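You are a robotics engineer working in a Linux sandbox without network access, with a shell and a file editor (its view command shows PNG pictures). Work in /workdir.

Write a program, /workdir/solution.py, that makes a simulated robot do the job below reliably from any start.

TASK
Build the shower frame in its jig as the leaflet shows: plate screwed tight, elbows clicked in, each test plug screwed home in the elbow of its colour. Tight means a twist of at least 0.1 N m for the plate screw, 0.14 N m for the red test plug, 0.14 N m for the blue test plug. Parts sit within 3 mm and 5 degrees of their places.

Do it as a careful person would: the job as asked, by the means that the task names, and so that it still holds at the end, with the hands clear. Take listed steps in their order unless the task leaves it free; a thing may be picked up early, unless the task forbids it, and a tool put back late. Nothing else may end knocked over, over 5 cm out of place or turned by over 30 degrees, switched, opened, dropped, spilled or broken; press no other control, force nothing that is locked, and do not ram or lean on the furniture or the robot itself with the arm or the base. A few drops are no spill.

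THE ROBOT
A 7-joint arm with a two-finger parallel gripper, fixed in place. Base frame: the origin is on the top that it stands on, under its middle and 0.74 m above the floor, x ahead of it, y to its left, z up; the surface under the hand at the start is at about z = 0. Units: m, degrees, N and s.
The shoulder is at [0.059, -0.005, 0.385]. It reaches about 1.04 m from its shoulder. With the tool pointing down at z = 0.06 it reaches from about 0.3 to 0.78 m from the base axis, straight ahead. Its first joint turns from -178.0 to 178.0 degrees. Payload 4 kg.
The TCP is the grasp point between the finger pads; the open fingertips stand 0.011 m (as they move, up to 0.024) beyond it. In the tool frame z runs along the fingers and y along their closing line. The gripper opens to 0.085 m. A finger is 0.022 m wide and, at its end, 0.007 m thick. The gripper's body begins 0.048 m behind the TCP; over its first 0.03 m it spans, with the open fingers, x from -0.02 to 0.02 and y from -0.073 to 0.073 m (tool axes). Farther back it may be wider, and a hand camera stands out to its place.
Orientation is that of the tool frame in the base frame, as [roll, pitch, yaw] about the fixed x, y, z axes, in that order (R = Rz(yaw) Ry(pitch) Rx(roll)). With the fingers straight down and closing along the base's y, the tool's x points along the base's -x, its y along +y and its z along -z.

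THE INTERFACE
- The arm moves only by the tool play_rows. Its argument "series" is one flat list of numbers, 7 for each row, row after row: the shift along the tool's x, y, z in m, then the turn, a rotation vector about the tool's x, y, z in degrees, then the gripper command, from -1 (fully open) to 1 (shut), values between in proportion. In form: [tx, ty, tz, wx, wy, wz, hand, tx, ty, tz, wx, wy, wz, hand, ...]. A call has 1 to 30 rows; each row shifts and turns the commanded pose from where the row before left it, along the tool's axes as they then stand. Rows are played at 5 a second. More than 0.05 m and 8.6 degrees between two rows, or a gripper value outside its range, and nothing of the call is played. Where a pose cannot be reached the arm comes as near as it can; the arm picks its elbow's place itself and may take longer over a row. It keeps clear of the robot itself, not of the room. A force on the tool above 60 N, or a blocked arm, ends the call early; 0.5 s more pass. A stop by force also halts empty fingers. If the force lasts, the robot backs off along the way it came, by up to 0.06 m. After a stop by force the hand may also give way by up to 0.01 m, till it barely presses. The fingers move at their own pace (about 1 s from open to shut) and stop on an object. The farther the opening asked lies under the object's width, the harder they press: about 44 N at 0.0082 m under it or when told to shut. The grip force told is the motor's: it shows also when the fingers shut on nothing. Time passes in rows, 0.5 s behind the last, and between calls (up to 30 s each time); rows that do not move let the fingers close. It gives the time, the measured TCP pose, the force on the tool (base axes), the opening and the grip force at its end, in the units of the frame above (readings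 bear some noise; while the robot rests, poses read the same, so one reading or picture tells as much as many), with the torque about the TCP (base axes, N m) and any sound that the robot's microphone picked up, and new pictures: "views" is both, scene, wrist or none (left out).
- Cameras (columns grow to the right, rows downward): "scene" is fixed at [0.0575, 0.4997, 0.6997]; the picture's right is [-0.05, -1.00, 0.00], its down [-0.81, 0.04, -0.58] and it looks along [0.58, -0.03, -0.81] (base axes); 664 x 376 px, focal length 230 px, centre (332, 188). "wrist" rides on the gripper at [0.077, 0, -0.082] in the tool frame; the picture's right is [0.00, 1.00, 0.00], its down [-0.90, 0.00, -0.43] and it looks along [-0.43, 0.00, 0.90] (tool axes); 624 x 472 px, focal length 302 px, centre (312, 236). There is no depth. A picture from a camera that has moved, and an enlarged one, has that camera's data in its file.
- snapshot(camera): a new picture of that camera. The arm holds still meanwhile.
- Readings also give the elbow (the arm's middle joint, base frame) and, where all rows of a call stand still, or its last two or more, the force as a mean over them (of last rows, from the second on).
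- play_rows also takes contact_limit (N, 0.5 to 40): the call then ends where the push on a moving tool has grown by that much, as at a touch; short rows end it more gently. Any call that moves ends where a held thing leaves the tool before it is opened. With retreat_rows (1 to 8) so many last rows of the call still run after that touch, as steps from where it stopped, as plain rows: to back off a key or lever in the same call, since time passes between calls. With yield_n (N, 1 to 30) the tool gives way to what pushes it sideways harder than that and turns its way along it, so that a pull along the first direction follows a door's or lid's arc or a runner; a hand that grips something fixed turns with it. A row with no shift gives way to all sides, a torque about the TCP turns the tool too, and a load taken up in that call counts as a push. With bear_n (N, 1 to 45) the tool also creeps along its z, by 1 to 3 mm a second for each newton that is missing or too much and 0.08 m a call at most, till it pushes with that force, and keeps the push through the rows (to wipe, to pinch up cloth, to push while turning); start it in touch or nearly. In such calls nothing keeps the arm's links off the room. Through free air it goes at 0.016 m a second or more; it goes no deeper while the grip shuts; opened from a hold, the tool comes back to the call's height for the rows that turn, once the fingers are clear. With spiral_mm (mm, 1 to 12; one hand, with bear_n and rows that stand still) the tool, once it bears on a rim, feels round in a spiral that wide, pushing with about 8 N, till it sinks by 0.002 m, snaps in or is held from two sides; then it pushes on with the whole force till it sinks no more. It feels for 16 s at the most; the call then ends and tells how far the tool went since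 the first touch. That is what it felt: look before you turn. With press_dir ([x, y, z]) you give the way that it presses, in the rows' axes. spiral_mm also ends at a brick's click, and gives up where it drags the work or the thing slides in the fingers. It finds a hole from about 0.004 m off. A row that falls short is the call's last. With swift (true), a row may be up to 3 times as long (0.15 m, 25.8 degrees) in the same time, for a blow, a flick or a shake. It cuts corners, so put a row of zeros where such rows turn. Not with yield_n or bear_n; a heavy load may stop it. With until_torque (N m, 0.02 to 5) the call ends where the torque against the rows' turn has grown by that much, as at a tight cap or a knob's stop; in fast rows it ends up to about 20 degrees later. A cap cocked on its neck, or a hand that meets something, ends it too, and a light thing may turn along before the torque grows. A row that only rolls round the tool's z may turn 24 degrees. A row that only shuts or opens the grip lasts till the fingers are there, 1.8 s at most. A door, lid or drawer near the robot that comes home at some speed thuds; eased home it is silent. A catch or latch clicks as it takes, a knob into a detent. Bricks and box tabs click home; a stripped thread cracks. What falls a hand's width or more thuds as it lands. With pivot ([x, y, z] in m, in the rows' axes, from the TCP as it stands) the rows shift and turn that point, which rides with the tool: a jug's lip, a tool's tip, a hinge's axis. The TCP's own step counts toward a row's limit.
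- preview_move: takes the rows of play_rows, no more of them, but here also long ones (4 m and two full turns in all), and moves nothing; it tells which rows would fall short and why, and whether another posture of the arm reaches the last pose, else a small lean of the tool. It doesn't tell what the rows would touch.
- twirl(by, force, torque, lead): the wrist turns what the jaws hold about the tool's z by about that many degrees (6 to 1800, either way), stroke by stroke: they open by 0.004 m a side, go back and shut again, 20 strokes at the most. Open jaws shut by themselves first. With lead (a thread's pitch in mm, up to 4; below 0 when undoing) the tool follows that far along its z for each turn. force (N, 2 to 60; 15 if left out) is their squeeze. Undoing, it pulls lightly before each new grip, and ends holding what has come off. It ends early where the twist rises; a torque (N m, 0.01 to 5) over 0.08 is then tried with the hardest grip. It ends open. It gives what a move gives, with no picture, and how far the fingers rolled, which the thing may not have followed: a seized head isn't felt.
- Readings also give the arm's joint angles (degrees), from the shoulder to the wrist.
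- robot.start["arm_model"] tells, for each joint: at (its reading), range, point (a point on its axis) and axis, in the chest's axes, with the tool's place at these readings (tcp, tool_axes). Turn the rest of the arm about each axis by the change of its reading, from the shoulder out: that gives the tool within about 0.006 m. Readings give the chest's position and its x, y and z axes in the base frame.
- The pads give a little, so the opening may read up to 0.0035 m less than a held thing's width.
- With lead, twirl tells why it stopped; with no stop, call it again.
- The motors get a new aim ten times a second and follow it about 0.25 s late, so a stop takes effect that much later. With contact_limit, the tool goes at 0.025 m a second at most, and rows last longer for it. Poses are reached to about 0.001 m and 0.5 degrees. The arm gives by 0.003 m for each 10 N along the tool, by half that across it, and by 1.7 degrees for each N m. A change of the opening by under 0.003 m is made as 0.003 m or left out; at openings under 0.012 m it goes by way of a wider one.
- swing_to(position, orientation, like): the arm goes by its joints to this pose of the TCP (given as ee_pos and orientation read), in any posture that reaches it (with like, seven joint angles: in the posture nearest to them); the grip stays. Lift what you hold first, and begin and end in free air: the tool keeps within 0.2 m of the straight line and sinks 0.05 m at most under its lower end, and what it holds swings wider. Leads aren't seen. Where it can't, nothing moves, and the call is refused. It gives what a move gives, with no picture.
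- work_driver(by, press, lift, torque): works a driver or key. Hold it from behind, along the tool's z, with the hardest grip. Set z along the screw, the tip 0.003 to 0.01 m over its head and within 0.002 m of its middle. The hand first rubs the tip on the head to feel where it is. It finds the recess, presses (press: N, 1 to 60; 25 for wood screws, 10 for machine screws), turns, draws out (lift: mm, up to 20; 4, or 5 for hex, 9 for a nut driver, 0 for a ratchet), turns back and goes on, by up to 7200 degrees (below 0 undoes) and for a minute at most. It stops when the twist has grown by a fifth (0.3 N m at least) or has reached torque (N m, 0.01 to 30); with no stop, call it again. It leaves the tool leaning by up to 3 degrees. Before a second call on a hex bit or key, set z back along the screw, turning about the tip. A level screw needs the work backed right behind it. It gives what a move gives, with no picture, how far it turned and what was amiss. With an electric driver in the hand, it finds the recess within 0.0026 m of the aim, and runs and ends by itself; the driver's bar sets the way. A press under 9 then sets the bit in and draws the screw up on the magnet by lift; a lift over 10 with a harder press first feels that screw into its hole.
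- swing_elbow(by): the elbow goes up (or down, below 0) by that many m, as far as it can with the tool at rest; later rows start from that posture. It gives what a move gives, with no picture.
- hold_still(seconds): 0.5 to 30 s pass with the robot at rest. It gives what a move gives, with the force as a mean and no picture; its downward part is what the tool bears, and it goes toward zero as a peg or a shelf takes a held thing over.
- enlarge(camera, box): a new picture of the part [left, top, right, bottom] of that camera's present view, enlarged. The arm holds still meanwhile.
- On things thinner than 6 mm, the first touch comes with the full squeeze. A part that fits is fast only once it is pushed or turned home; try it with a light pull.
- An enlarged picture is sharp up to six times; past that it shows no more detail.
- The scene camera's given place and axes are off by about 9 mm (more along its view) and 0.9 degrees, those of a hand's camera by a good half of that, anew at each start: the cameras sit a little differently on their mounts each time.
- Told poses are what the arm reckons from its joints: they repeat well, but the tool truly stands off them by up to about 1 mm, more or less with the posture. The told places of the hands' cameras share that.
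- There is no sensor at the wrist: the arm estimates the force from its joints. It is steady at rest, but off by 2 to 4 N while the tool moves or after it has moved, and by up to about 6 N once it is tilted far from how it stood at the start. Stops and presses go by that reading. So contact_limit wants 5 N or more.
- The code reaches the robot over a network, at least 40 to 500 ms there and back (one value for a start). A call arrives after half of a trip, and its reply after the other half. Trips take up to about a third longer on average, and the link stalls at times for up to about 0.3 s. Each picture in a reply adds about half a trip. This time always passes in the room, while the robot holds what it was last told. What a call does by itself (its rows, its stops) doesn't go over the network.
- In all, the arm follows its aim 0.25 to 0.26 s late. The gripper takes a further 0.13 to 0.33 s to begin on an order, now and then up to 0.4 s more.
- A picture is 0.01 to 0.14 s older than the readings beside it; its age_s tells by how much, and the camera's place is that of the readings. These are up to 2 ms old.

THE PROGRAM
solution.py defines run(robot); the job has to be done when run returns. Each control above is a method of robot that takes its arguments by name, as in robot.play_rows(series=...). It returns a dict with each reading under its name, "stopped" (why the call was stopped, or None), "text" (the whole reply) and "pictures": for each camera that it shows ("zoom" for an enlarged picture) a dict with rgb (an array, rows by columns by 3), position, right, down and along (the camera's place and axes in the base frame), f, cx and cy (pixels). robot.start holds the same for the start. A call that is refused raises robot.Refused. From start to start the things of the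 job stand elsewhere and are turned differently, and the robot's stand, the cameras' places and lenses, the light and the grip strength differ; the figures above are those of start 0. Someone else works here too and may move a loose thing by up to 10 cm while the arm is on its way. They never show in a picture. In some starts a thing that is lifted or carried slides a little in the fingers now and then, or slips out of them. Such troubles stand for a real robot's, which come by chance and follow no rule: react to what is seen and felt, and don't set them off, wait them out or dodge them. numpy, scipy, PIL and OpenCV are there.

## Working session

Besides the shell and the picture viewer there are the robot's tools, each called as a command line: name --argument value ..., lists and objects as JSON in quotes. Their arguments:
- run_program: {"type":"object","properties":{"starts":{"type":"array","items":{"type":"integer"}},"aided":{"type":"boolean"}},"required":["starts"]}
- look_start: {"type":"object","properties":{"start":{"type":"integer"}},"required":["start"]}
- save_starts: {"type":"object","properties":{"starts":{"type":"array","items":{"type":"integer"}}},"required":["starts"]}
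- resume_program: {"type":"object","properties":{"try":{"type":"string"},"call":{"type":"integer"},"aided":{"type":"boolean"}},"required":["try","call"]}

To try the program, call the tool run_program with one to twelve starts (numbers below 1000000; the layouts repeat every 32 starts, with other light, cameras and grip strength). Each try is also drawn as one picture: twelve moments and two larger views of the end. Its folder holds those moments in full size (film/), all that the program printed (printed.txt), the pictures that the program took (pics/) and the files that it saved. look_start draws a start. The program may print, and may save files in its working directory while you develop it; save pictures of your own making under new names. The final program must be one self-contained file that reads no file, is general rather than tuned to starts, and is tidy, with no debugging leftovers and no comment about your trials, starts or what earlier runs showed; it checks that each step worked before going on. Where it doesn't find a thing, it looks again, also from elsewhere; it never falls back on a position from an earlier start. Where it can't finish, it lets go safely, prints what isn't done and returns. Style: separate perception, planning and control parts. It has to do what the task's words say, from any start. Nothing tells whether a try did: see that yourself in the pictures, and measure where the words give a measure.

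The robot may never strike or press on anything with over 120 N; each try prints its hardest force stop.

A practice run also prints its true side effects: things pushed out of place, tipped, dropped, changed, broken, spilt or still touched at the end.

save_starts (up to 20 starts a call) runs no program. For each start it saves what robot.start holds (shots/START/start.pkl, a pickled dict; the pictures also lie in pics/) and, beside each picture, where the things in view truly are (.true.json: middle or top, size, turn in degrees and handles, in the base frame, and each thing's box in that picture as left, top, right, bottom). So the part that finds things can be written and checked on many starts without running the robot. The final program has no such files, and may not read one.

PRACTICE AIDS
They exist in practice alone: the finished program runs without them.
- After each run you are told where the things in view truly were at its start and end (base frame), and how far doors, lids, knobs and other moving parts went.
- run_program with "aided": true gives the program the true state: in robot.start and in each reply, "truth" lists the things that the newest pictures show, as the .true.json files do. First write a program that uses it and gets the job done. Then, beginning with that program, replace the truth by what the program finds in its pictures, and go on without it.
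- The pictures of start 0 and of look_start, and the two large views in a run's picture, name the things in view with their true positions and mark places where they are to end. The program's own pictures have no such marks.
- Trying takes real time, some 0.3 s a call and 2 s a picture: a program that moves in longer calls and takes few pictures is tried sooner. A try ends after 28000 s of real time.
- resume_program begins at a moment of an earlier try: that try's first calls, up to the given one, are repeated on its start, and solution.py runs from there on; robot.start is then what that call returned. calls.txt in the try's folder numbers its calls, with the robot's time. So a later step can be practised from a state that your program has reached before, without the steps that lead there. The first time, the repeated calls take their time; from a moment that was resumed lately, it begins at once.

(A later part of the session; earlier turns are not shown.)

```bash
cd /workdir && tail -n +33 /tmp/tab.txt | cut -c1-90 | awk '{printf "%s%s", $0, (/^ /? (++n%2? "":"\n") : "\n")}' | sed 's/  */ /g; s/, \[.*\])  *(/ | (/; s/, \[[^]]*\])$//' | head -230
```

```text
housed stud
 (0, (0.274, 0.603, 0.032), -19.0, 0 | (0, (0.362, -0.053, 0.032), -180.0, 0
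 (1, (0.343, 0.677, 0.032), 63.0, 0 | (1, (0.313, -0.054, 0.032), -6.0, 0
 (2, (0.078, 0.391, 0.032), -147.0, 0 | (2, (0.47, -0.155, 0.032), 39.0, 0
 (3, (0.239, 0.642, 0.032), -88.0, 0 | (3, (0.314, -0.043, 0.032), -1.0, 0
 (4, (0.399, 0.658, 0.032), -158.0, 0 | (4, (0.351, -0.085, 0.032), 1.0, 0
 (5, (0.229, 0.558, 0.032), -3.0, 0 | (5, (0.279, -0.061, 0.032), 8.0, 0
 (6, (0.394, 0.715, 0.032), -165.0, 0 | (6, (0.294, 0.045, 0.032), 9.0, 0
 (7, (0.324, 0.635, 0.032), 166.0, 0 | (7, (0.269, -0.065, 0.032), 2.0, 0
 (8, (0.251, 0.676, 0.032), 154.0, 0 | (8, (0.356, -0.07, 0.032), -8.0, 0
 (9, (0.309, 0.768, 0.032), 14.0, 0 | (9, (0.31, 0.039, 0.032), -7.0, 0
 (10, (0.092, 0.612, 0.032), 11.0, 0 | (10, (0.26, -0.081, 0.032), 2.0, 0
 (11, (0.374, 0.642, 0.032), -135.0, 0 | (11, (0.304, -0.069, 0.032), -9.0, 0
 (12, (0.275, 0.544, 0.032), 6.0, 0 | (12, (0.311, -0.178, 0.032), 8.0, 0
 (13, (0.293, 0.672, 0.032), -37.0, 0 | (13, (0.312, -0.037, 0.032), 179.0, 0
 (14, (0.333, 0.618, 0.032), 164.0, 0 | (14, (0.264, -0.073, 0.032), 7.0, 0
 (15, (0.213, 0.549, 0.032), -112.0, 0 | (15, (0.232, -0.177, 0.032), 0.0, 0
 (16, (0.283, 0.704, 0.032), -172.0, 0 | (16, (0.266, -0.036, 0.032), 4.0, 0
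 (17, (0.392, 0.673, 0.032), 41.0, 0 | (17, (0.29, -0.075, 0.032), 3.0, 0
 (18, (0.146, 0.693, 0.032), -171.0, 0 | (18, (0.257, -0.001, 0.032), -7.0, 0
 (19, (0.33, 0.56, 0.032), 142.0, 0 | (19, (0.233, -0.186, 0.032), 3.0, 0
 (20, (0.298, 0.662, 0.032), 44.0, 0 | (20, (0.264, -0.074, 0.032), -5.0, 0
 (21, (0.594, 0.326, 0.032), -17.0, 0 | (21, (0.216, -0.261, 0.032), -39.0, 0
 (22, (0.255, 0.508, 0.032), -1.0, 0 | (22, (0.26, -0.167, 0.032), 7.0, 0
 (23, (0.328, 0.612, 0.032), -109.0, 0 | (23, (0.257, -0.125, 0.032), -1.0, 0
 (24, (0.117, 0.359, 0.032), 94.0, 0 | (24, (0.179, -0.271, 0.032), 3.0, 0
 (25, (0.391, 0.689, 0.032), -123.0, 0 | (25, (0.246, -0.01, 0.032), 0.0, 0
 (26, (0.239, 0.38, 0.032), 9.0, 0 | (26, (0.198, -0.271, 0.032), -10.0, 0
 (27, (0.199, 0.714, 0.032), -114.0, 0 | (27, (0.294, -0.004, 0.032), -2.0, 0
 (28, (0.311, 0.581, 0.032), 39.0, 0 | (28, (0.579, -0.234, 0.032), 72.0, 0
 (29, (0.382, 0.621, 0.032), -53.0, 0 | (29, (0.346, -0.118, 0.032), 8.0, 0
 (30, (0.58, 0.378, 0.032), 94.0, 0 | (30, (0.199, -0.228, 0.032), -35.0, 0
 (31, (0.306, 0.624, 0.032), 21.0, 0 | (31, (0.276, -0.068, 0.032), -11.0, 0
drilled noggin
 (0, (0.423, 0.498, 0.016), 1.0, 0 | (1, (0.352, 0.501, 0.016), -4.0, 0
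 (2, (0.224, 0.38, 0.016), 40.0, 0 | (3, (0.32, 0.485, 0.016), 0.0, 0
 (4, (0.326, 0.534, 0.016), -7.0, 0 | (5, (0.32, 0.488, 0.016), 0.0, 0
 (6, (0.237, 0.588, 0.016), -2.0, 0 | (7, (0.419, 0.497, 0.016), 0.0, 0
 (8, (0.348, 0.516, 0.016), -3.0, 0 | (9, (0.262, 0.58, 0.016), 2.0, 0
 (10, (0.389, 0.489, 0.016), 4.0, 0 | (11, (0.354, 0.503, 0.016), 1.0, 0
 (12, (0.342, 0.411, 0.016), -3.0, 0 | (13, (0.253, 0.525, 0.016), -6.0, 0
 (14, (0.373, 0.488, 0.016), 3.0, 0 | (15, (0.303, 0.389, 0.016), 0.0, 0
 (16, (0.377, 0.557, 0.016), -173.0, 0 | (17, (0.4, 0.526, 0.016), -1.0, 0
 (18, (0.244, 0.573, 0.016), 15.0, 0 | (19, (0.399, 0.403, 0.016), -7.0, 0
 (20, (0.302, 0.503, 0.016), -179.0, 0 | (21, (0.58, 0.184, 0.016), -45.0, 0
 (22, (0.409, 0.371, 0.016), 9.0, 0 | (23, (0.338, 0.444, 0.016), 1.0, 0
 (24, (0.345, 0.309, 0.016), -7.0, 0 | (25, (0.289, 0.538, 0.016), 1.0, 0
 (26, (0.405, 0.283, 0.016), -2.0, 0 | (27, (0.241, 0.56, 0.016), -1.0, 0
 (28, (0.441, 0.437, 0.016), 177.0, 0 | (29, (0.255, 0.437, 0.016), 11.0, 0
 (30, (0.568, 0.202, 0.016), -44.0, 0 | (31, (0.348, 0.501, 0.016), 1.0, 0
clip noggin
 (0, (0.234, 0.396, 0.029), 174.0, 0 | (1, (0.323, 0.392, 0.029), 4.0, 0
 (2, (0.239, 0.267, 0.029), -133.0, 0 | (3, (0.312, 0.409, 0.029), -5.0, 0
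 (4, (0.272, 0.404, 0.029), -9.0, 0 | (5, (0.333, 0.419, 0.029), -2.0, 0
 (6, (0.298, 0.502, 0.029), 4.0, 0 | (7, (0.257, 0.393, 0.029), -178.0, 0
 (8, (0.321, 0.407, 0.029), -5.0, 0 | (9, (0.23, 0.488, 0.029), -5.0, 0
 (10, (0.258, 0.401, 0.029), 179.0, 0 | (11, (0.337, 0.42, 0.029), -1.0, 0
 (12, (0.331, 0.31, 0.029), 0.0, 0 | (13, (0.267, 0.392, 0.029), 0.0, 0
 (14, (0.34, 0.396, 0.029), -172.0, 0 | (15, (0.315, 0.298, 0.029), -4.0, 0
 (16, (0.261, 0.448, 0.029), -174.0, 0 | (17, (0.32, 0.413, 0.029), -4.0, 0
 (18, (0.307, 0.439, 0.029), 7.0, 0 | (19, (0.342, 0.303, 0.029), -5.0, 0
 (20, (0.297, 0.404, 0.029), -1.0, 0 | (21, (0.458, 0.197, 0.029), -42.0, 0
 (22, (0.247, 0.281, 0.029), 0.0, 0 | (23, (0.294, 0.341, 0.029), 11.0, 0
 (24, (0.269, 0.183, 0.029), -4.0, 0 | (25, (0.167, 0.44, 0.029), -3.0, 0
 (26, (0.289, 0.19, 0.029), 3.0, 0 | (27, (0.222, 0.427, 0.029), 8.0, 0
 (28, (0.313, 0.343, 0.029), -5.0, 0 | (29, (0.351, 0.333, 0.029), -3.0, 0
 (30, (0.459, 0.199, 0.029), -49.0, 0 | (31, (0.347, 0.418, 0.029), 1.0, 0
mixer plate
 (0, (0.467, 0.235, 0.01), -97.0, 0 | (1, (0.479, 0.231, 0.01), -80.0, 0
 (2, (0.454, 0.213, 0.01), -52.0, 0 | (3, (0.478, 0.207, 0.01), -88.0, 0
 (4, (0.466, 0.215, 0.01), -88.0, 0 | (5, (0.458, 0.26, 0.01), -91.0, 0
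 (6, (0.465, 0.316, 0.01), -97.0, 0 | (7, (0.488, 0.269, 0.01), -89.0, 0
 (8, (0.487, 0.21, 0.01), -85.0, 0 | (9, (0.461, 0.352, 0.01), -84.0, 0
 (10, (0.454, 0.236, 0.01), -87.0, 0 | (11, (0.49, 0.264, 0.01), -93.0, 0
 (12, (0.48, 0.156, 0.01), -96.0, 0 | (13, (0.484, 0.211, 0.01), -84.0, 0
 (14, (0.474, 0.231, 0.01), -89.0, 0 | (15, (0.475, 0.113, 0.01), -93.0, 0
 (16, (0.475, 0.284, 0.01), -95.0, 0 | (17, (0.467, 0.22, 0.01), -85.0, 0
 (18, (0.494, 0.25, 0.01), -89.0, 0 | (19, (0.488, 0.139, 0.01), -88.0, 0
 (20, (0.459, 0.226, 0.01), -89.0, 0 | (21, (0.497, -0.087, 0.01), -129.0, 0
 (22, (0.493, 0.132, 0.01), -89.0, 0 | (23, (0.48, 0.152, 0.01), -89.0, 0
 (24, (0.463, 0.006, 0.01), -86.0, 0 | (25, (0.482, 0.336, 0.01), -95.0, 0
 (26, (0.46, 0.033, 0.01), -84.0, 0 | (27, (0.477, 0.261, 0.01), -93.0, 0
 (28, (0.473, 0.183, 0.01), -97.0, 0 | (29, (0.468, 0.171, 0.01), -83.0, 0
 (30, (0.502, -0.097, 0.01), -132.0, 0 | (31, (0.488, 0.236, 0.01), -90.0, 0
plate screw
 (0, (0.569, -0.085, 0.004), -20.0, 79 | (0, (0.429, -0.133, 0.004), -22.0, 79
 (1, (0.476, -0.081, 0.004), 70.0, 79 | (1, (0.48, -0.157, 0.004), 123.0, 79
 (2, (0.748, 0.039, 0.004), -133.0, 79 | (2, (0.654, -0.07, 0.004), 126.0, 79
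 (3, (0.454, -0.042, 0.004), 110.0, 79 | (4, (0.513, 0.081, 0.004), -117.0, 79
 (5, (0.468, 0.108, 0.004), 69.0, 79 | (6, (0.488, 0.067, 0.004), -137.0, 79
 (6, (0.436, -0.008, 0.004), -107.0, 79 | (7, (0.417, -0.04, 0.004), -42.0, 79
 (8, (0.453, 0.03, 0.004), -8.0, 79 | (8, (0.543, -0.098, 0.004), -116.0, 79
 (9, (0.452, 0.082, 0.004), -44.0, 79 | (9, (0.46, -0.051, 0.004), -43.0, 79
 (12, (0.518, -0.181, 0.004), 176.0, 79 | (13, (0.382, -0.256, 0.004), -46.0, 79
 (13, (0.35, -0.093, 0.004), -45.0, 79 | (14, (0.419, -0.069, 0.004), 105.0, 79
 (14, (0.476, 0.097, 0.004), -117.0, 79 | (15, (0.37, -0.326, 0.004), 81.0, 79
 (15, (0.396, -0.167, 0.004), 10.0, 79 | (16, (0.463, 0.151, 0.004), 17.0, 79
 (18, (0.438, -0.143, 0.004), -11.0, 79 | (18, (0.521, -0.036, 0.004), -82.0, 79
 (19, (0.384, -0.145, 0.004), -41.0, 79 | (19, (0.578, -0.256, 0.004), 28.0, 79
 (20, (0.472, -0.077, 0.004), 24.0, 79 | (20, (0.55, -0.04, 0.004), -144.0, 79
 (22, (0.449, 0.001, 0.004), -53.0, 79 | (22, (0.54, -0.198, 0.004), 17.0, 79
 (24, (0.512, -0.222, 0.004), 47.0, 79 | (24, (0.508, -0.261, 0.004), 159.0, 79
 (25, (0.435, 0.028, 0.004), -1.0, 79 | (26, (0.587, -0.288, 0.004), -13.0, 79
 (26, (0.515, -0.187, 0.004), 3.0, 79 | (27, (0.441, 0.077, 0.004), -152.0, 79
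 (27, (0.401, -0.106, 0.004), -152.0, 79 | (28, (0.367, -0.21, 0.004), -45.0, 79
 (28, (0.403, -0.106, 0.004), -42.0, 79 | (29, (0.509, 0.006, 0.004), 101.0, 79
 (29, (0.484, -0.099, 0.004), -74.0, 79 | (31, (0.466, -0.039, 0.004), 72.0, 79
red elbow tail
 (0, (0.206, -0.218, 0.02), -88.0, 0 | (1, (0.168, -0.22, 0.02), -93.0, 0
 (2, (0.582, -0.28, 0.02), -48.0, 0 | (3, (0.251, -0.21, 0.02), -91.0, 0
 (4, (0.237, -0.203, 0.02), -91.0, 0 | (5, (0.24, -0.224, 0.02), -93.0, 0
 (6, (0.278, -0.116, 0.02), -85.0, 0 | (7, (0.21, -0.199, 0.02), -89.0, 0
 (8, (0.167, -0.221, 0.02), -89.0, 0 | (9, (0.428, -0.194, 0.02), -1.0, 0
 (10, (0.203, -0.216, 0.02), -97.0, 0 | (11, (0.248, -0.214, 0.02), -82.0, 0
 (12, (0.258, -0.303, 0.02), -88.0, 0 | (13, (0.238, -0.224, 0.02), -96.0, 0
 (14, (0.249, -0.212, 0.02), -96.0, 0 | (15, (0.236, -0.323, 0.02), -84.0, 0
 (16, (0.326, -0.164, 0.02), 92.0, 0 | (17, (0.262, -0.219, 0.02), -93.0, 0
 (18, (0.575, -0.159, 0.02), 178.0, 0 | (19, (0.202, -0.301, 0.02), -91.0, 0
 (20, (0.242, -0.202, 0.02), -92.0, 0 | (21, (-0.001, -0.243, 0.02), -135.0, 0
 (22, (0.458, -0.362, 0.02), -180.0, 0 | (23, (0.183, -0.269, 0.02), 96.0, 0
 (24, (0.239, -0.417, 0.02), -93.0, 0 | (25, (0.309, -0.169, 0.02), -88.0, 0
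 (26, (0.232, -0.417, 0.02), -99.0, 0 | (27, (0.279, -0.154, 0.02), -104.0, 0
 (28, (0.217, -0.279, 0.02), -90.0, 0 | (29, (0.278, -0.257, 0.02), -95.0, 0
 (30, (0.01, -0.257, 0.02), -136.0, 0 | (31, (0.34, -0.208, 0.02), 85.0, 0
red test plug
 (0, (0.39, -0.211, 0.019), -92.0, 0 | (1, (0.456, -0.254, 0.019), -168.0, 0
 (2, (0.732, -0.085, 0.019), -139.0, 0 | (3, (0.569, -0.005, 0.019), 119.0, 0
 (4, (0.47, -0.175, 0.019), 33.0, 0 | (5, (0.512, -0.036, 0.019), -117.0, 0
 (6, (0.507, -0.017, 0.019), 117.0, 0 | (7, (0.486, -0.137, 0.019), -127.0, 0
 (8, (0.463, -0.18, 0.019), 136.0, 0 | (9, (0.535, -0.154, 0.019), -150.0, 0
 (10, (0.585, -0.189, 0.019), -97.0, 0 | (11, (0.465, -0.047, 0.019), 5.0, 0
 (12, (0.439, -0.414, 0.019), 108.0, 0 | (13, (0.529, -0.097, 0.019), 113.0, 0
 (14, (0.414, -0.164, 0.019), -36.0, 0 | (15, (0.447, -0.16, 0.019), -159.0, 0
 (16, (0.44, -0.091, 0.019), 158.0, 0 | (17, (0.438, -0.218, 0.019), -159.0, 0
 (18, (0.51, -0.108, 0.019), -119.0, 0 | (19, (0.468, -0.4, 0.019), -130.0, 0
 (20, (0.482, -0.156, 0.019), 88.0, 0 | (21, (0.186, -0.36, 0.019), 105.0, 0
 (22, (0.633, -0.233, 0.019), 53.0, 0 | (23, (0.427, -0.083, 0.019), -160.0, 0
 (24, (0.443, -0.28, 0.019), -61.0, 0 | (25, (0.565, -0.067, 0.019), 81.0, 0
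 (26, (0.423, -0.296, 0.019), -16.0, 0 | (27, (0.283, -0.071, 0.019), 168.0, 0
 (28, (0.474, -0.136, 0.019), 145.0, 0 | (29, (0.43, -0.197, 0.019), -55.0, 0
 (30, (0.244, -0.384, 0.019), 26.0, 0 | (31, (0.512, -0.113, 0.019), 162.0, 0
blue elbow tail
 (0, (0.214, -0.143, 0.02), -99.0, 0 | (1, (0.275, -0.145, 0.02), -102.0, 0
 (2, (0.555, -0.196, 0.02), -57.0, 0 | (3, (0.31, -0.125, 0.02), -87.0, 0
 (4, (0.269, -0.145, 0.02), -90.0, 0 | (5, (0.238, -0.153, 0.02), -97.0, 0
 (6, (0.258, -0.036, 0.02), -86.0, 0 | (7, (0.274, -0.126, 0.02), -90.0, 0
 (8, (0.237, -0.154, 0.02), -89.0, 0 | (9, (0.286, -0.078, 0.02), -116.0, 0
 (10, (0.27, -0.145, 0.02), -88.0, 0 | (11, (0.269, -0.145, 0.02), -90.0, 0
 (12, (0.269, -0.245, 0.02), -90.0, 0 | (13, (0.203, -0.132, 0.02), -108.0, 0
 (14, (0.268, -0.142, 0.02), -90.0, 0 | (15, (0.258, -0.248, 0.02), -85.0, 0
 (16, (0.241, -0.104, 0.02), -92.0, 0 | (17, (0.249, -0.14, 0.02), -90.0, 0
 (18, (0.261, -0.124, 0.02), -66.0, 0 | (19, (0.269, -0.245, 0.02), -90.0, 0
 (20, (0.269, -0.145, 0.02), -90.0, 0 | (21, (0.083, -0.247, 0.02), -133.0, 0
 (22, (0.281, -0.272, 0.02), -69.0, 0 | (23, (0.305, -0.193, 0.02), -83.0, 0
 (24, (0.287, -0.332, 0.02), -90.0, 0 | (25, (0.268, -0.089, 0.02), -84.0, 0
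 (26, (0.286, -0.345, 0.02), -91.0, 0 | (27, (0.513, -0.25, 0.02), 80.0, 0
 (28, (0.181, -0.174, 0.02), -99.0, 0 | (29, (0.269, -0.195, 0.02), -90.0, 0
 (30, (0.074, -0.227, 0.02), -127.0, 0 | (31, (0.269, -0.145, 0.02), -90.0, 0
blue test plug
 (0, (0.475, -0.167, 0.019), -16.0, 0 | (1, (0.599, -0.166, 0.019), 107.0, 0
 (2, (0.816, -0.068, 0.019), 157.0, 0 | (3, (0.482, -0.178, 0.019), 174.0, 0
 (4, (0.554, -0.167, 0.019), -8.0, 0 | (5, (0.46, -0.174, 0.019), -132.0, 0
 (6, (0.531, -0.124, 0.019), 49.0, 0 | (7, (0.489, -0.073, 0.019), 99.0, 0
 (8, (0.396, -0.153, 0.019), 71.0, 0 | (9, (0.551, -0.04, 0.019), -99.0, 0
 (10, (0.52, -0.277, 0.019), 61.0, 0 | (11, (0.509, -0.166, 0.019), 93.0, 0
 (12, (0.477, -0.267, 0.019), 73.0, 0 | (13, (0.37, -0.162, 0.019), 170.0, 0
 (14, (0.5, -0.185, 0.019), 30.0, 0 | (15, (0.496, -0.236, 0.019), -150.0, 0
 (16, (0.45, -0.231, 0.019), -166.0, 0 | (17, (0.448, -0.058, 0.019), -69.0, 0
 (18, (0.449, -0.012, 0.019), -109.0, 0 | (19, (0.496, -0.195, 0.019), -132.0, 0
 (20, (0.483, -0.217, 0.019), -50.0, 0 | (21, (0.298, -0.253, 0.019), -37.0, 0
 (22, (0.421, -0.198, 0.019), -16.0, 0 | (23, (0.525, -0.18, 0.019), 81.0, 0
 (24, (0.48, -0.346, 0.019), 44.0, 0 | (25, (0.582, -0.185, 0.019), 16.0, 0
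 (26, (0.444, -0.39, 0.019), 80.0, 0 | (27, (0.444, -0.164, 0.019), 125.0, 0
 (28, (0.35, -0.113, 0.019), -51.0, 0 | (29, (0.467, -0.258, 0.019), 169.0, 0
 (30, (0.233, -0.478, 0.019), 47.0, 0 | (31, (0.588, -0.189, 0.019), 51.0, 0
leaflet
 (0, (0.623, 0.16, 0.133), -90.0, 0 | (1, (0.634, 0.165, 0.133), -90.0, 0
 (2, (0.615, 0.283, 0.133), -45.0, 0 | (5, (0.623, 0.241, 0.133), -91.0, 0
 (6, (0.63, 0.309, 0.133), -89.0, 0 | (7, (0.634, 0.165, 0.133), -90.0, 0
 (8, (0.634, 0.165, 0.133), -90.0, 0 | (9, (0.621, 0.277, 0.133), -88.0, 0
 (10, (0.616, 0.195, 0.133), -91.0, 0 | (11, (0.637, 0.224, 0.133), -90.0, 0
 (12, (0.634, 0.065, 0.133), -90.0, 0 | (13, (0.634, 0.165, 0.133), -90.0, 0
 (14, (0.625, 0.103, 0.133), -90.0, 0 | (15, (0.624, 0.077, 0.133), -92.0, 0
 (17, (0.634, 0.165, 0.133), -90.0, 0 | (18, (0.634, 0.215, 0.133), -90.0, 0
 (19, (0.634, 0.065, 0.133), -90.0, 0 | (20, (0.625, 0.215, 0.133), -87.0, 0
 (21, (0.561, -0.264, 0.133), -135.0, 0 | (22, (0.634, 0.065, 0.133), -90.0, 0
 (23, (0.634, 0.115, 0.133), -90.0, 0 | (24, (0.635, -0.005, 0.133), -90.0, 0
 (25, (0.634, 0.215, 0.133), -90.0, 0 | (26, (0.634, -0.035, 0.133), -90.0, 0
 (27, (0.631, 0.21, 0.133), -90.0, 0 | (28, (0.634, 0.115, 0.133), -90.0, 0
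 (29, (0.634, 0.115, 0.133), -90.0, 0 | (30, (0.568, -0.252, 0.133), -135.0, 0
 (31, (0.634, 0.165, 0.133), -90.0, 0, [0.42, 0.193, 0.265])orange screwdriver
 (1, (0.259, -0.296, 0.015), -4.0, 0
 (2, (0.779, -0.25, 0.015), 39.0, 0 | (3, (0.346, -0.329, 0.015), -19.0, 0
 (9, (0.284, -0.205, 0.015), -7.0, 0 | (14, (0.272, -0.296, 0.015), 14.0, 0
```

```bash
mkdir -p /workdir/dev && cd /workdir/dev && cat > lib0.py <<'EOF'
import numpy as np, pickle, time, math
from scipy.spatial.transform import Rotation as Rot

def rpy(o): return Rot.from_euler('xyz', o, degrees=True).as_matrix()
def to_rpy(R): return Rot.from_matrix(R).as_euler('xyz', degrees=True).tolist()
def Rz(a): return Rot.from_euler('z', a, degrees=True).as_matrix()
def Ry(a): return Rot.from_euler('y', a, degrees=True).as_matrix()
def Rx(a): return Rot.from_euler('x', a, degrees=True).as_matrix()
DOWN = np.diag([-1., 1., -1.])
def down(yaw=0., pitch=0.): return Rz(yaw) @ Ry(-pitch) @ DOWN

class Arm:
    def __init__(s, robot):
        s.r = robot; s.take(robot.start); s.hand = -1.; s.n=0
    def take(s, d):
        s.last = d
        s.p = np.array(d['ee_pos']); s.R = rpy(d['orientation']); return d
    def rows(s, p, R, step=0.04, turn=8., p0=None, R0=None):
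        p0 = s.p if p0 is None else p0; R0 = s.R if R0 is None else R0
        w = Rot.from_matrix(R0.T @ R).as_rotvec()
        n = max(1, int(np.ceil(max(np.linalg.norm(p - p0) / step, np.degrees(np.linalg.norm(w)) / turn))))
        out = []
        for i in range(n):
            Ri = R0 @ Rot.from_rotvec(w * i / n).as_matrix()
            out.append(list(Ri.T @ (p - p0) / n) + list(np.degrees(w) / n) + [s.hand])
        return out
    def play(s, rows, **k):
        for i in range(0, len(rows), 30):
            d = s.take(s.r.play_rows(series=[float(v) for r in rows[i:i+30] for v in r], **k))
            if d['stopped']: print('STOP', d['stopped']); break
        return d
    def go(s, p, R=None, step=0.04, turn=8., **k):
        p=np.array(p,float); R = s.R if R is None else R
        d = s.play(s.rows(p, R, step, turn), **k)
        print('go', p.round(4), 'err', ((s.p-p)*1000).round(1), np.degrees(Rot.from_matrix(s.R@R.T).as_rotvec()).round(1), 'q', d['joint angles'], 'F', d['force'], 't', d['time_s'])
        return d
    def grip(s, w):
        s.hand = float(np.clip(1 - 2*w/0.085, -1, 1))
        d = s.play([[0]*6+[s.hand]])
        print('grip', w, d['gripper_width'], d['gripper_force']); return d
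    def snap(s, cam='wrist'):
        return s.r.snapshot(camera=cam)
    def zoom(s, box, cam='wrist'):
        return s.r.enlarge(camera=cam, box=list(box))
    def look(s, c, yaw, pitch, dist):
        """camera axis through c"""
        R = down(yaw, pitch - 25.5)
        along = R @ np.array([-0.4305,0,0.9026])
        return s.go(np.array(c) - along*dist - R @ np.array([0.077,0,-0.082]), R)
EOF
cat > e1.py <<'EOF'
def run(robot):
    a = Arm(robot)
    a.go([0.40,0.16,0.36], down(0,0))
    a.look([0.66,0.16,0.16], 0, 60, 0.45)
    d=a.snap(); print(d['text']); print(d.keys())
    d=a.zoom([156,60,468,296]); print(d['text']); print({k:(v if k!='rgb' else v.shape) for k,v in d['pictures']['zoom'].items()})
    for j in range(3):
        for i in range(3):
            a.zoom([150+i*105,60+j*80,150+i*105+120,60+j*80+90])
    for y in (0.16,-0.15,0.48):
        a.look([0.36,y,0.0], 0, 10, 0.5)
        d=a.snap()
    print(d.get('truth'))
EOF
cat lib0.py e1.py > ../solution.py
```

```text
(no output)
```

run_program --starts '[0]' --aided true

```text
start 0: the program ran to its end; ended at 12 s after 19 calls; force stops 0; side effects: none; picture: runs/004_start0/film.png
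truly, at the start (base frame, m): housed stud middle [0.274, 0.603, 0.032], turned -19.0 degrees; housed stud middle [0.362, -0.053, 0.032], turned -180.0 degrees; drilled noggin middle [0.423, 0.498, 0.016], turned 1.0 degrees; clip noggin middle [0.234, 0.396, 0.029], turned 174.0 degrees; mixer plate middle [0.467, 0.235, 0.01], turned -97.0 degrees; plate screw middle [0.569, -0.085, 0.004], turned -20.0 degrees; red elbow tail middle [0.206, -0.218, 0.02], turned -88.0 degrees; red test plug middle [0.39, -0.211, 0.019], turned -92.0 degrees; plate screw middle [0.429, -0.133, 0.004], turned -22.0 degrees; blue elbow tail middle [0.214, -0.143, 0.02], turned -99.0 degrees; blue test plug middle [0.475, -0.167, 0.019], turned -16.0 degrees; leaflet middle [0.623, 0.16, 0.133], turned -90.0 degrees
truly, at the end (base frame, m): housed stud middle [0.274, 0.603, 0.032], turned -19.0 degrees; housed stud middle [0.362, -0.053, 0.032], turned -180.0 degrees; drilled noggin middle [0.423, 0.498, 0.016], turned 1.0 degrees; clip noggin middle [0.234, 0.396, 0.029], turned 174.0 degrees; mixer plate middle [0.467, 0.235, 0.01], turned -97.0 degrees; red elbow tail middle [0.206, -0.218, 0.02], turned -88.0 degrees; red test plug middle [0.39, -0.211, 0.019], turned -92.0 degrees; blue elbow tail middle [0.214, -0.143, 0.02], turned -99.0 degrees; blue test plug middle [0.475, -0.167, 0.019], turned -16.0 degrees
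go [0.4  0.16 0.36] err [-0.3 -0.2  0. ] [-0.  -0.2 -0.1] q [-12.5, 18.0, -48.7, 100.7, 14.6, 67.7, 139.5] F [1.3, -0.2, -1.0] t 0.9
go [0.3802 0.16   0.361 ] err [ 0.2 -0.4  0.1] [-0.2  0.1  0. ] q [-17.4, -7.5, -56.9, 130.1, 31.5, 30.9, 115.3] F [0.9, -0.2, -0.2] t 2.5
taken
dict_keys(['stopped', 'text', 'taken', 'truth', 'pictures'])
2.00 times; it has an f, cx and cy of its own
{'position': array([0.2718, 0.1599, 0.3852]), 'right': array([-9.0e-04,  1.0e+00, -3.7e-03]), 'down': array([0.5021, 0.0036, 0.8649]), 'along': array([ 0.8649, -0.0011, -0.5021]), 'f': 603.3, 'cx': 312.0, 'cy': 352.0, 'age_s': 0.037, 'rgb': (472, 624, 3)}
go [0.3255 0.16   0.3928] err [0.4 0.2 0.6] [ 0.6 -0.1  0. ] q [-9.5, 16.4, -43.4, 96.7, 2.2, 83.8, 145.6] F [0.9, -0.2, -1.3] t 5.6
go [ 0.3255 -0.15    0.3928] err [-0.2 -1.   1. ] [-0.   0.2  0.1] q [-73.4, 27.5, -73.7, 96.5, 25.7, 92.4, 175.2] F [2.0, -0.8, -1.4] t 8.1
go [0.3255 0.48   0.3928] err [ 1.3 -0.1 -3.4] [-0.4  0.3  0.1] q [35.6, 50.7, -55.1, 48.3, 24.4, 99.8, 104.5] F [1.7, -2.4, -0.8] t 12.1
[{'name': 'housed stud', 'centre': [0.274, 0.603, 0.032], 'size': [0.22, 0.038, 0.063], 'yaw': -19.0, 'tilt': 0, 'foot_top_z': [0.0, 0.063]}, {'name': 'housed stud', 'centre': [0.362, -0.053, 0.032], 'size': [0.22, 0.038, 0.063], 'yaw': -180.0, 'tilt': 0, 'foot_top_z': [0.0, 0.063]}, {'name': 'drilled noggin', 'centre': [0.423, 0.498, 0.016], 'size': [0.34, 0.045, 0.032], 'yaw': 1.0, 'tilt': 0, 'foot_top_z': [0.0, 0.032]}, {'name': 'clip noggin', 'centre': [0.234, 0.396, 0.029], 'size': [0.34, 0.045, 0.057], 'yaw': 174.0, 'tilt': 0, 'foot_top_z': [0.0, 0.057]}, {'name': 'mixer plate', 'centre': [0.467, 0.235, 0.01], 'size': [0.208, 0.052, 0.019], 'yaw': -97.0, 'tilt': 0, 'foot_top_z': [0.0, 0.019]}, {'name': 'red elbow tail', 'centre': [0.206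, -0.218, 0.02], 'size': [0.036, 0.198, 0.04], 'yaw': -88.0, 'tilt': 0, 'foot_top_z': [0.0, 0.04]}, {'name': 'red test plug', 'centre': [0.39, -0.211, 0.019], 'size': [0.034, 0.032, 0.037], 'yaw': -92.0, 'tilt': 0, 'foot_top_z': [0.0, 0.037]}, {'name': 'blue elbow tail', 'centre': [0.214, -0.143, 0.02], 'size': [0.036, 0.198, 0.04], 'yaw': -99.0, 'tilt': 0, 'foot_top_z': [0.0, 0.04]}, {'name': 'blue test plug', 'centre': [0.475, -0.167, 0.019], 'size': [0.034, 0.032, 0.037], 'yaw': -16.0, 'tilt': 0, 'foot_top_z': [0.0, 0.037]}]
```

```bash
cd /workdir/runs/004_start0 && ls -R . && cat calls.txt | cut -c1-200
```

```text
.:
calls.txt
film
film.png
pics
printed.txt
solution.py

./film:
00_0s.png
01_0s.png
02_6s.png
03_6s.png
04_6s.png
05_6s.png
06_12s.png
07_12s.png
08_12s.png
09_12s.png
10_12s.png
11_12s.png

./pics:
000_scene.json
000_scene.png
000_wrist.json
000_wrist.png
003_wrist.json
003_wrist.png
004_zoom.json
004_zoom.png
005_zoom.json
005_zoom.png
006_zoom.json
006_zoom.png
007_zoom.json
007_zoom.png
008_zoom.json
008_zoom.png
009_zoom.json
009_zoom.png
010_zoom.json
010_zoom.png
011_zoom.json
011_zoom.png
012_zoom.json
012_zoom.png
013_zoom.json
013_zoom.png
016_wrist.json
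016_wrist.png
018_wrist.json
018_wrist.png
021_wrist.json
021_wrist.png
1 0.9 s play_rows
2 2.5 s play_rows
3 2.6 s snapshot
4 2.7 s enlarge
5 2.8 s enlarge
6 2.9 s enlarge
7 3.0 s enlarge
8 3.1 s enlarge
9 3.2 s enlarge
10 3.3 s enlarge
11 3.4 s enlarge
12 3.5 s enlarge
13 3.6 s enlarge
14 5.6 s play_rows
15 5.7 s snapshot
16 8.1 s play_rows
17 8.2 s snapshot
18 12.1 s play_rows
19 12.2 s snapshot
```

View /workdir/runs/004_start0/pics/003_wrist.png

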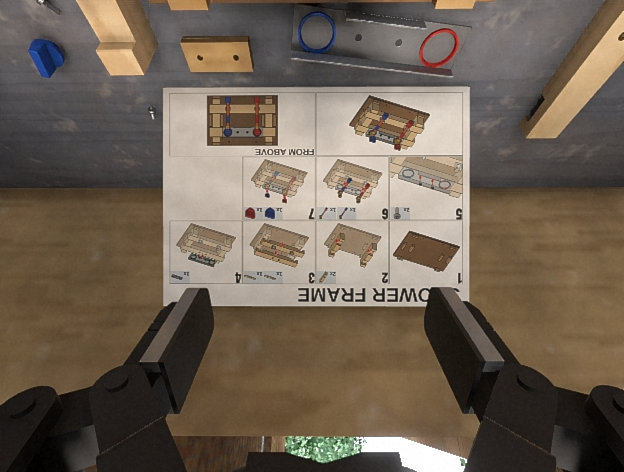

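View /workdir/runs/004_start0/film.png

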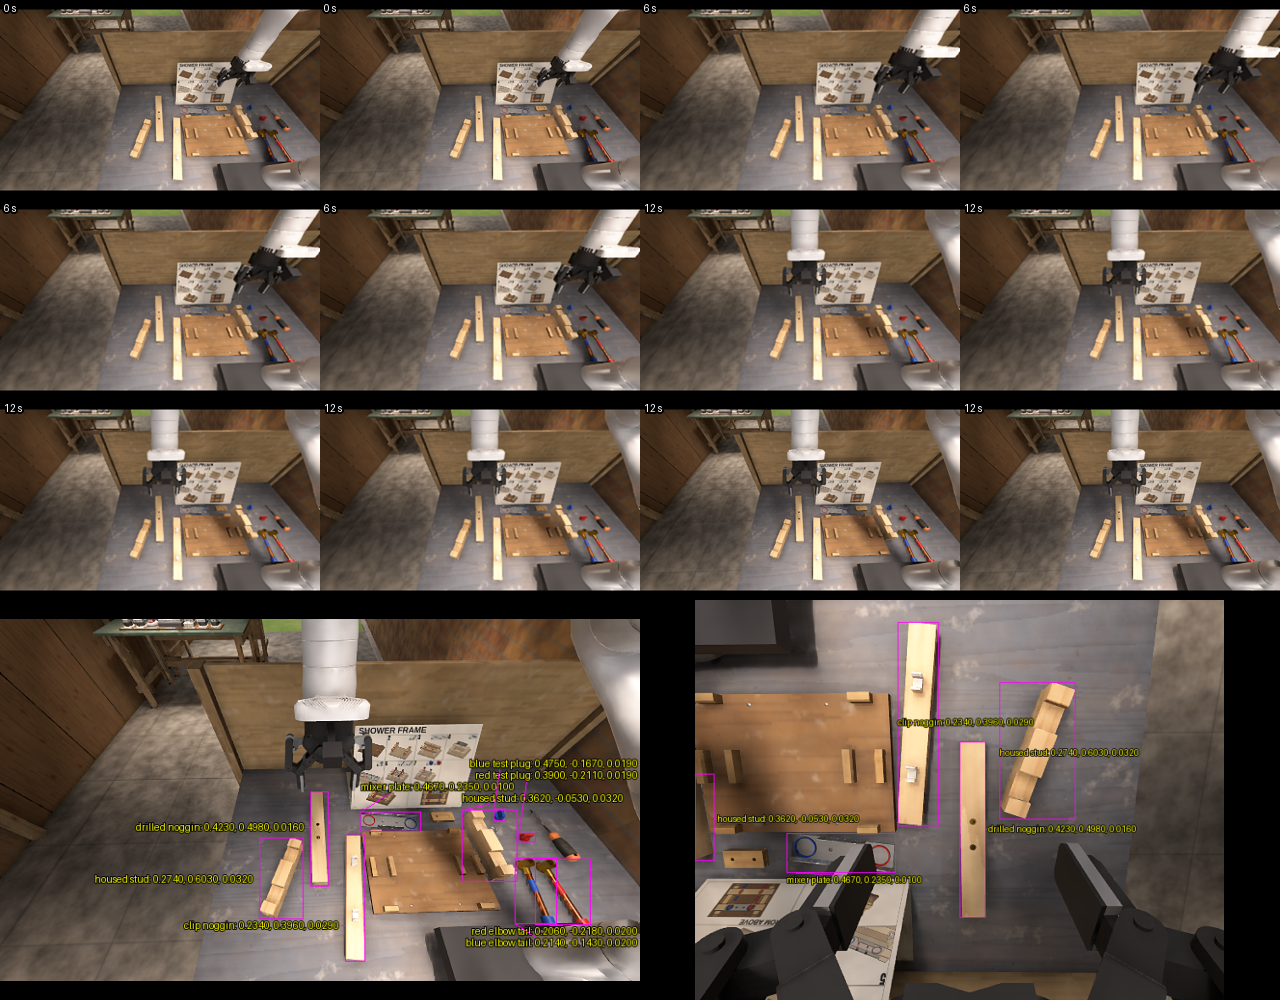

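```bash
cd /workdir/runs/004_start0/pics && python3 -c "
from PIL import Image
W=Image.new('RGB',(624*3,472*3))
for j in range(3):
  for i in range(3):
    im=Image.open(f'{5+j*3+i:03d}_zoom.png'); print(im.size)
    W.paste(im,(i*624,j*472))
W.rotate(180).save('/tmp/leaf.png')
"
```

```text
(624, 472)
(624, 472)
(624, 472)
(624, 472)
(624, 472)
(624, 472)
(624, 472)
(624, 472)
(624, 472)
```

View /tmp/leaf.png

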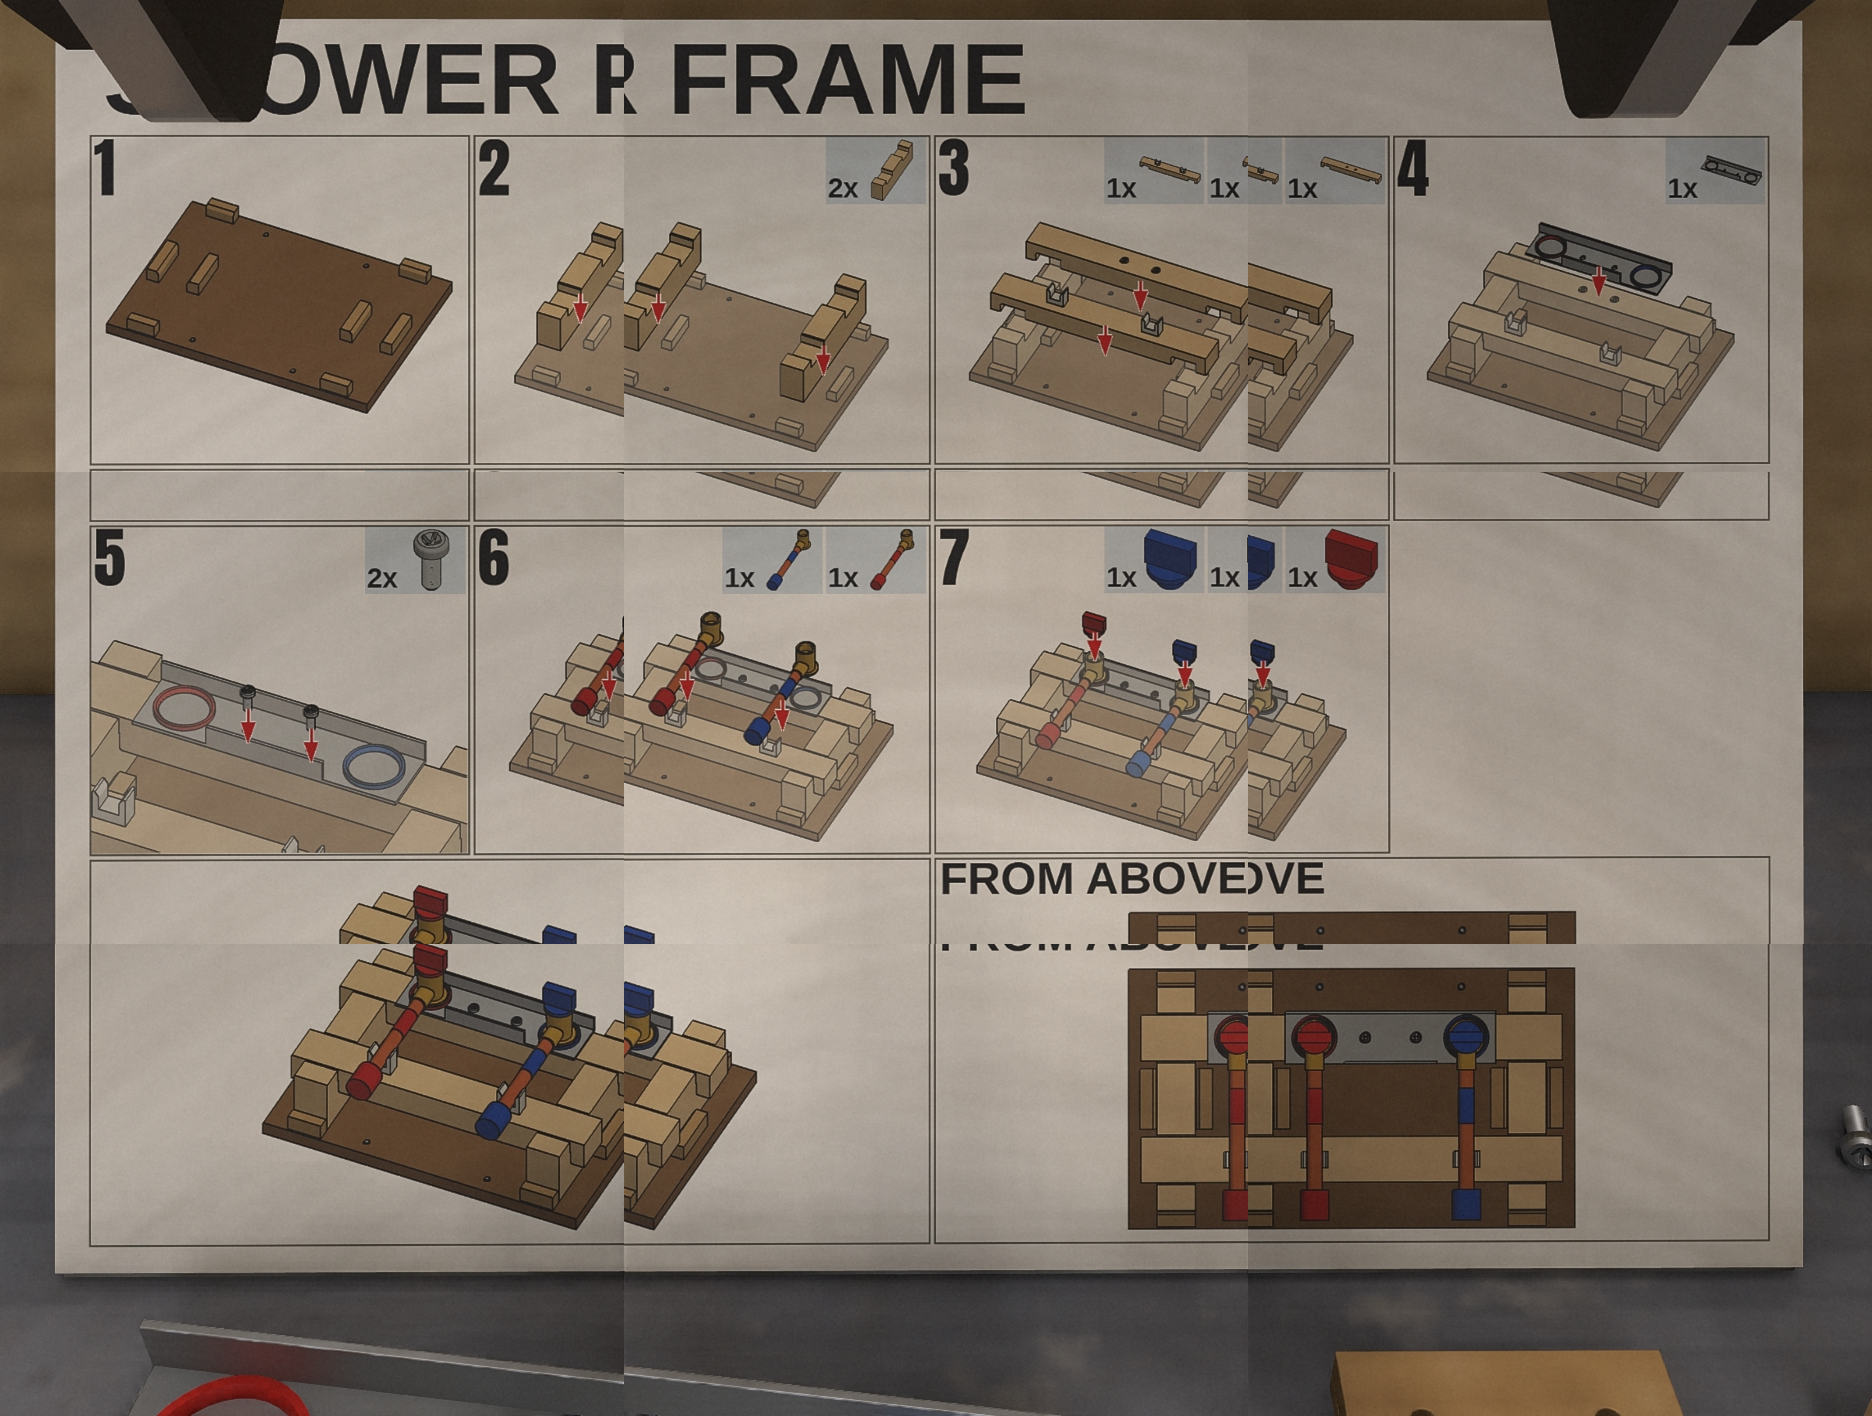

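```bash
cd /workdir/dev && cat > e2.py <<'EOF'
def proj(pic, X):
    d = np.array(X) - pic['position']
    z = d @ pic['along']
    return pic['cx'] + pic['f'] * (d @ pic['right']) / z, pic['cy'] + pic['f'] * (d @ pic['down']) / z, z
def run(robot):
    a = Arm(robot)
    out = {}
    def shot(name, c, size):
        C = a.p + a.R @ np.array([0.077,0,-0.082])
        pic = dict(position=C, right=a.R[:,1], down=a.R@np.array([-0.9026,0,-0.4305]), along=a.R@np.array([-0.4305,0,0.9026]), f=301.7,cx=312,cy=236)
        u,v,z = proj(pic,c); w = max(52, size/2*301.7/z); h = w*472/624
        d = a.zoom([int(u-w),int(v-h),int(u+w),int(v+h)])
        out[name] = (d['pictures']['zoom'], a.p.copy(), a.R.copy())
    a.go([0.40,0.16,0.30], down(0,0))
    for yaw,pitch,tag in ((0,12,'a'),(60,45,'b'),(-60,45,'c')):
        for name,c,size,dist in (('jig',[0.3,0.16,0.01],0.46,0.36),('plate',[0.467,0.235,0.01],0.26,0.36),('block',[0.465,0.04,0.01],0.1,0.32),('screw',[0.429,-0.133,0.004],0.05,0.26),
            ('plug',[0.39,-0.211,0.019],0.08,0.28),('elbow',[0.206,-0.218,0.02],0.28,0.32),('stud',[0.274,0.603,0.032],0.3,0.32),('drilled',[0.423,0.498,0.016],0.45,0.34),('clip',[0.234,0.396,0.029],0.45,0.34)):
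            if tag=='b' and name in ('screw','plug','elbow'): pitch_=40
            try:
                a.look(c, yaw, pitch, dist); shot(name+'_'+tag, c, size)
            except robot.Refused as e: print('refused', e)
        a.go([0.40,0.16,0.32], down(0,0))
    pickle.dump(out, open('shots.pkl','wb'))
EOF
cat lib0.py e2.py > ../solution.py
```

```text
(no output)
```

run_program --starts '[0]'

```text
start 0: the program ran to its end; ended at 69 s after 58 calls; force stops 0; side effects: none; picture: runs/005_start0/film.png
truly, at the start (base frame, m): housed stud middle [0.274, 0.603, 0.032], turned -19.0 degrees; housed stud middle [0.362, -0.053, 0.032], turned -180.0 degrees; drilled noggin middle [0.423, 0.498, 0.016], turned 1.0 degrees; clip noggin middle [0.234, 0.396, 0.029], turned 174.0 degrees; mixer plate middle [0.467, 0.235, 0.01], turned -97.0 degrees; plate screw middle [0.569, -0.085, 0.004], turned -20.0 degrees; red elbow tail middle [0.206, -0.218, 0.02], turned -88.0 degrees; red test plug middle [0.39, -0.211, 0.019], turned -92.0 degrees; plate screw middle [0.429, -0.133, 0.004], turned -22.0 degrees; blue elbow tail middle [0.214, -0.143, 0.02], turned -99.0 degrees; blue test plug middle [0.475, -0.167, 0.019], turned -16.0 degrees; leaflet middle [0.623, 0.16, 0.133], turned -90.0 degrees
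truly, at the end (base frame, m): housed stud middle [0.274, 0.603, 0.032], turned -19.0 degrees; housed stud middle [0.266, -0.051, 0.032], turned -180.0 degrees; drilled noggin middle [0.423, 0.498, 0.016], turned 1.0 degrees; clip noggin middle [0.234, 0.396, 0.029], turned 174.0 degrees; mixer plate middle [0.467, 0.235, 0.01], turned -97.0 degrees; plate screw middle [0.569, -0.085, 0.004], turned -20.0 degrees; red elbow tail middle [0.206, -0.218, 0.02], turned -88.0 degrees; red test plug middle [0.39, -0.211, 0.019], turned -92.0 degrees; plate screw middle [0.429, -0.133, 0.004], turned -22.0 degrees; blue elbow tail middle [0.214, -0.143, 0.02], turned -99.0 degrees; blue test plug middle [0.475, -0.167, 0.019], turned -16.0 degrees; leaflet middle [0.623, 0.16, 0.133], turned -90.0 degrees
31.1
go [ 0.3871 -0.2057  0.1363] err [ 13.  145.5  50.1] [-0.2 -0.1 -0.4] q [-57.1, 109.9, -133.9, 126.8, 82.7, 117.2, 175.4] F [0.0, -0.7, -0.8] t 31.9
go [ 0.341  -0.2959  0.1654] err [ 57.9 233.6  20.9] [-0.2 -0.1 -0.4] q [-57.5, 110.0, -133.9, 126.8, 82.5, 117.3, 175.6] F [0.6, -0.5, 0.1] t 32.8
refused -239 is not a number from 0 to 472
go [ 0.1428 -0.3274  0.1947] err [246.6 257.6  -6.9] [-0.7 -0.2 -0.9] q [-59.0, 109.6, -134.3, 128.0, 81.2, 117.6, 175.1] F [1.0, -0.2, 0.3] t 33.6
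refused -1231 is not a number from 0 to 472
go [0.2108 0.4936 0.2067] err [-0.4 -0.4  1.6] [0.1 0.2 0.2] q [32.8, 76.0, -95.0, 108.3, 94.4, 87.2, 97.9] F [0.6, -1.1, 0.2] t 38.0
go [0.3528 0.3764 0.2048] err [-1.   0.5 -0.2] [ 0.1  0.2 -0.2] q [5.2, 79.2, -99.7, 116.1, 93.3, 84.7, 116.8] F [1.3, 0.1, 0.3] t 40.4
go [0.1638 0.2744 0.2178] err [8.6 4.8 0.1] [-0.1 -0.3 -0. ] q [19.7, 63.5, -104.7, 145.0, 81.9, 82.3, 71.7] F [1.5, -1.3, 0.1] t 42.2
go [0.4  0.16 0.32] err [ 0.6  0.  -0.4] [-0.1  0.6  0. ] q [-21.5, 63.5, -107.2, 104.4, 59.2, 98.5, 90.7] F [0.7, -1.6, -0.9] t 44.5
go [0.2227 0.2939 0.213 ] err [ 0.1  0.1 -1.5] [-0.  -0.8 -0.1] q [48.1, 35.4, -37.5, 112.0, 37.9, 62.2, 11.6] F [0.6, -0.6, 0.0] t 46.7
go [0.3897 0.3689 0.213 ] err [ 0.6  0.2 -1.4] [-0.2  0.5 -0.1] q [40.2, 48.0, -33.1, 82.9, 41.1, 73.5, 34.8] F [2.5, -1.1, -0.4] t 48.3
go [0.4018 0.1494 0.1847] err [ 0.5 -0.1 -0.6] [ 0.1 -0.2  0.1] q [17.4, 34.9, -30.6, 117.9, 50.9, 49.1, 35.7] F [1.9, -0.7, -1.4] t 50.3
go [ 0.3871 -0.0603  0.1363] err [ 1.5 -0.5 -0.2] [0.2 0.1 0.2] q [-4.3, 33.8, -13.0, 137.5, 87.7, 24.8, 28.5] F [1.4, -0.7, -0.8] t 52.9
go [ 0.341  -0.1261  0.1654] err [-0.3  1.   0.2] [-0.   0.1  0.1] q [-15.7, 25.3, -8.6, 144.8, 96.7, 19.1, 33.3] F [2.4, -0.2, -0.7] t 54.3
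go [ 0.1428 -0.1086  0.1947] err [195.3 -17.1 -29.3] [-0.1  0.  -0. ] q [-22.8, 26.2, -17.6, 145.0, 96.4, 23.2, 33.3] F [2.7, 0.3, -0.6] t 55.6
refused -100 is not a number from 0 to 624
go [0.2108 0.7124 0.2067] err [ 13.  -83.8  -4.9] [0.  0.1 0.1] q [81.1, 82.1, -56.8, 1.0, 69.4, 112.5, 41.4] F [2.0, -0.3, 0.0] t 62.2
go [0.3528 0.6196 0.2048] err [-96.9   5.   -1.9] [ 0.3 -0.1 -0. ] q [78.3, 81.8, -55.9, 1.8, 69.1, 111.5, 43.5] F [2.0, 0.1, -0.2] t 63.5
go [0.1638 0.5176 0.2178] err [-0.9  0.7 -0.2] [ 0.2 -0.1 -0. ] q [61.1, 66.2, -64.5, 63.9, 58.4, 99.2, 3.4] F [2.9, -0.4, -0.3] t 66.2
go [0.4  0.16 0.32] err [ 1.  -0.6  1. ] [ 0.2  0.1 -0. ] q [-21.1, 65.1, -109.4, 104.7, 60.5, 100.4, 89.2] F [1.2, -1.0, -0.3] t 69.4
```

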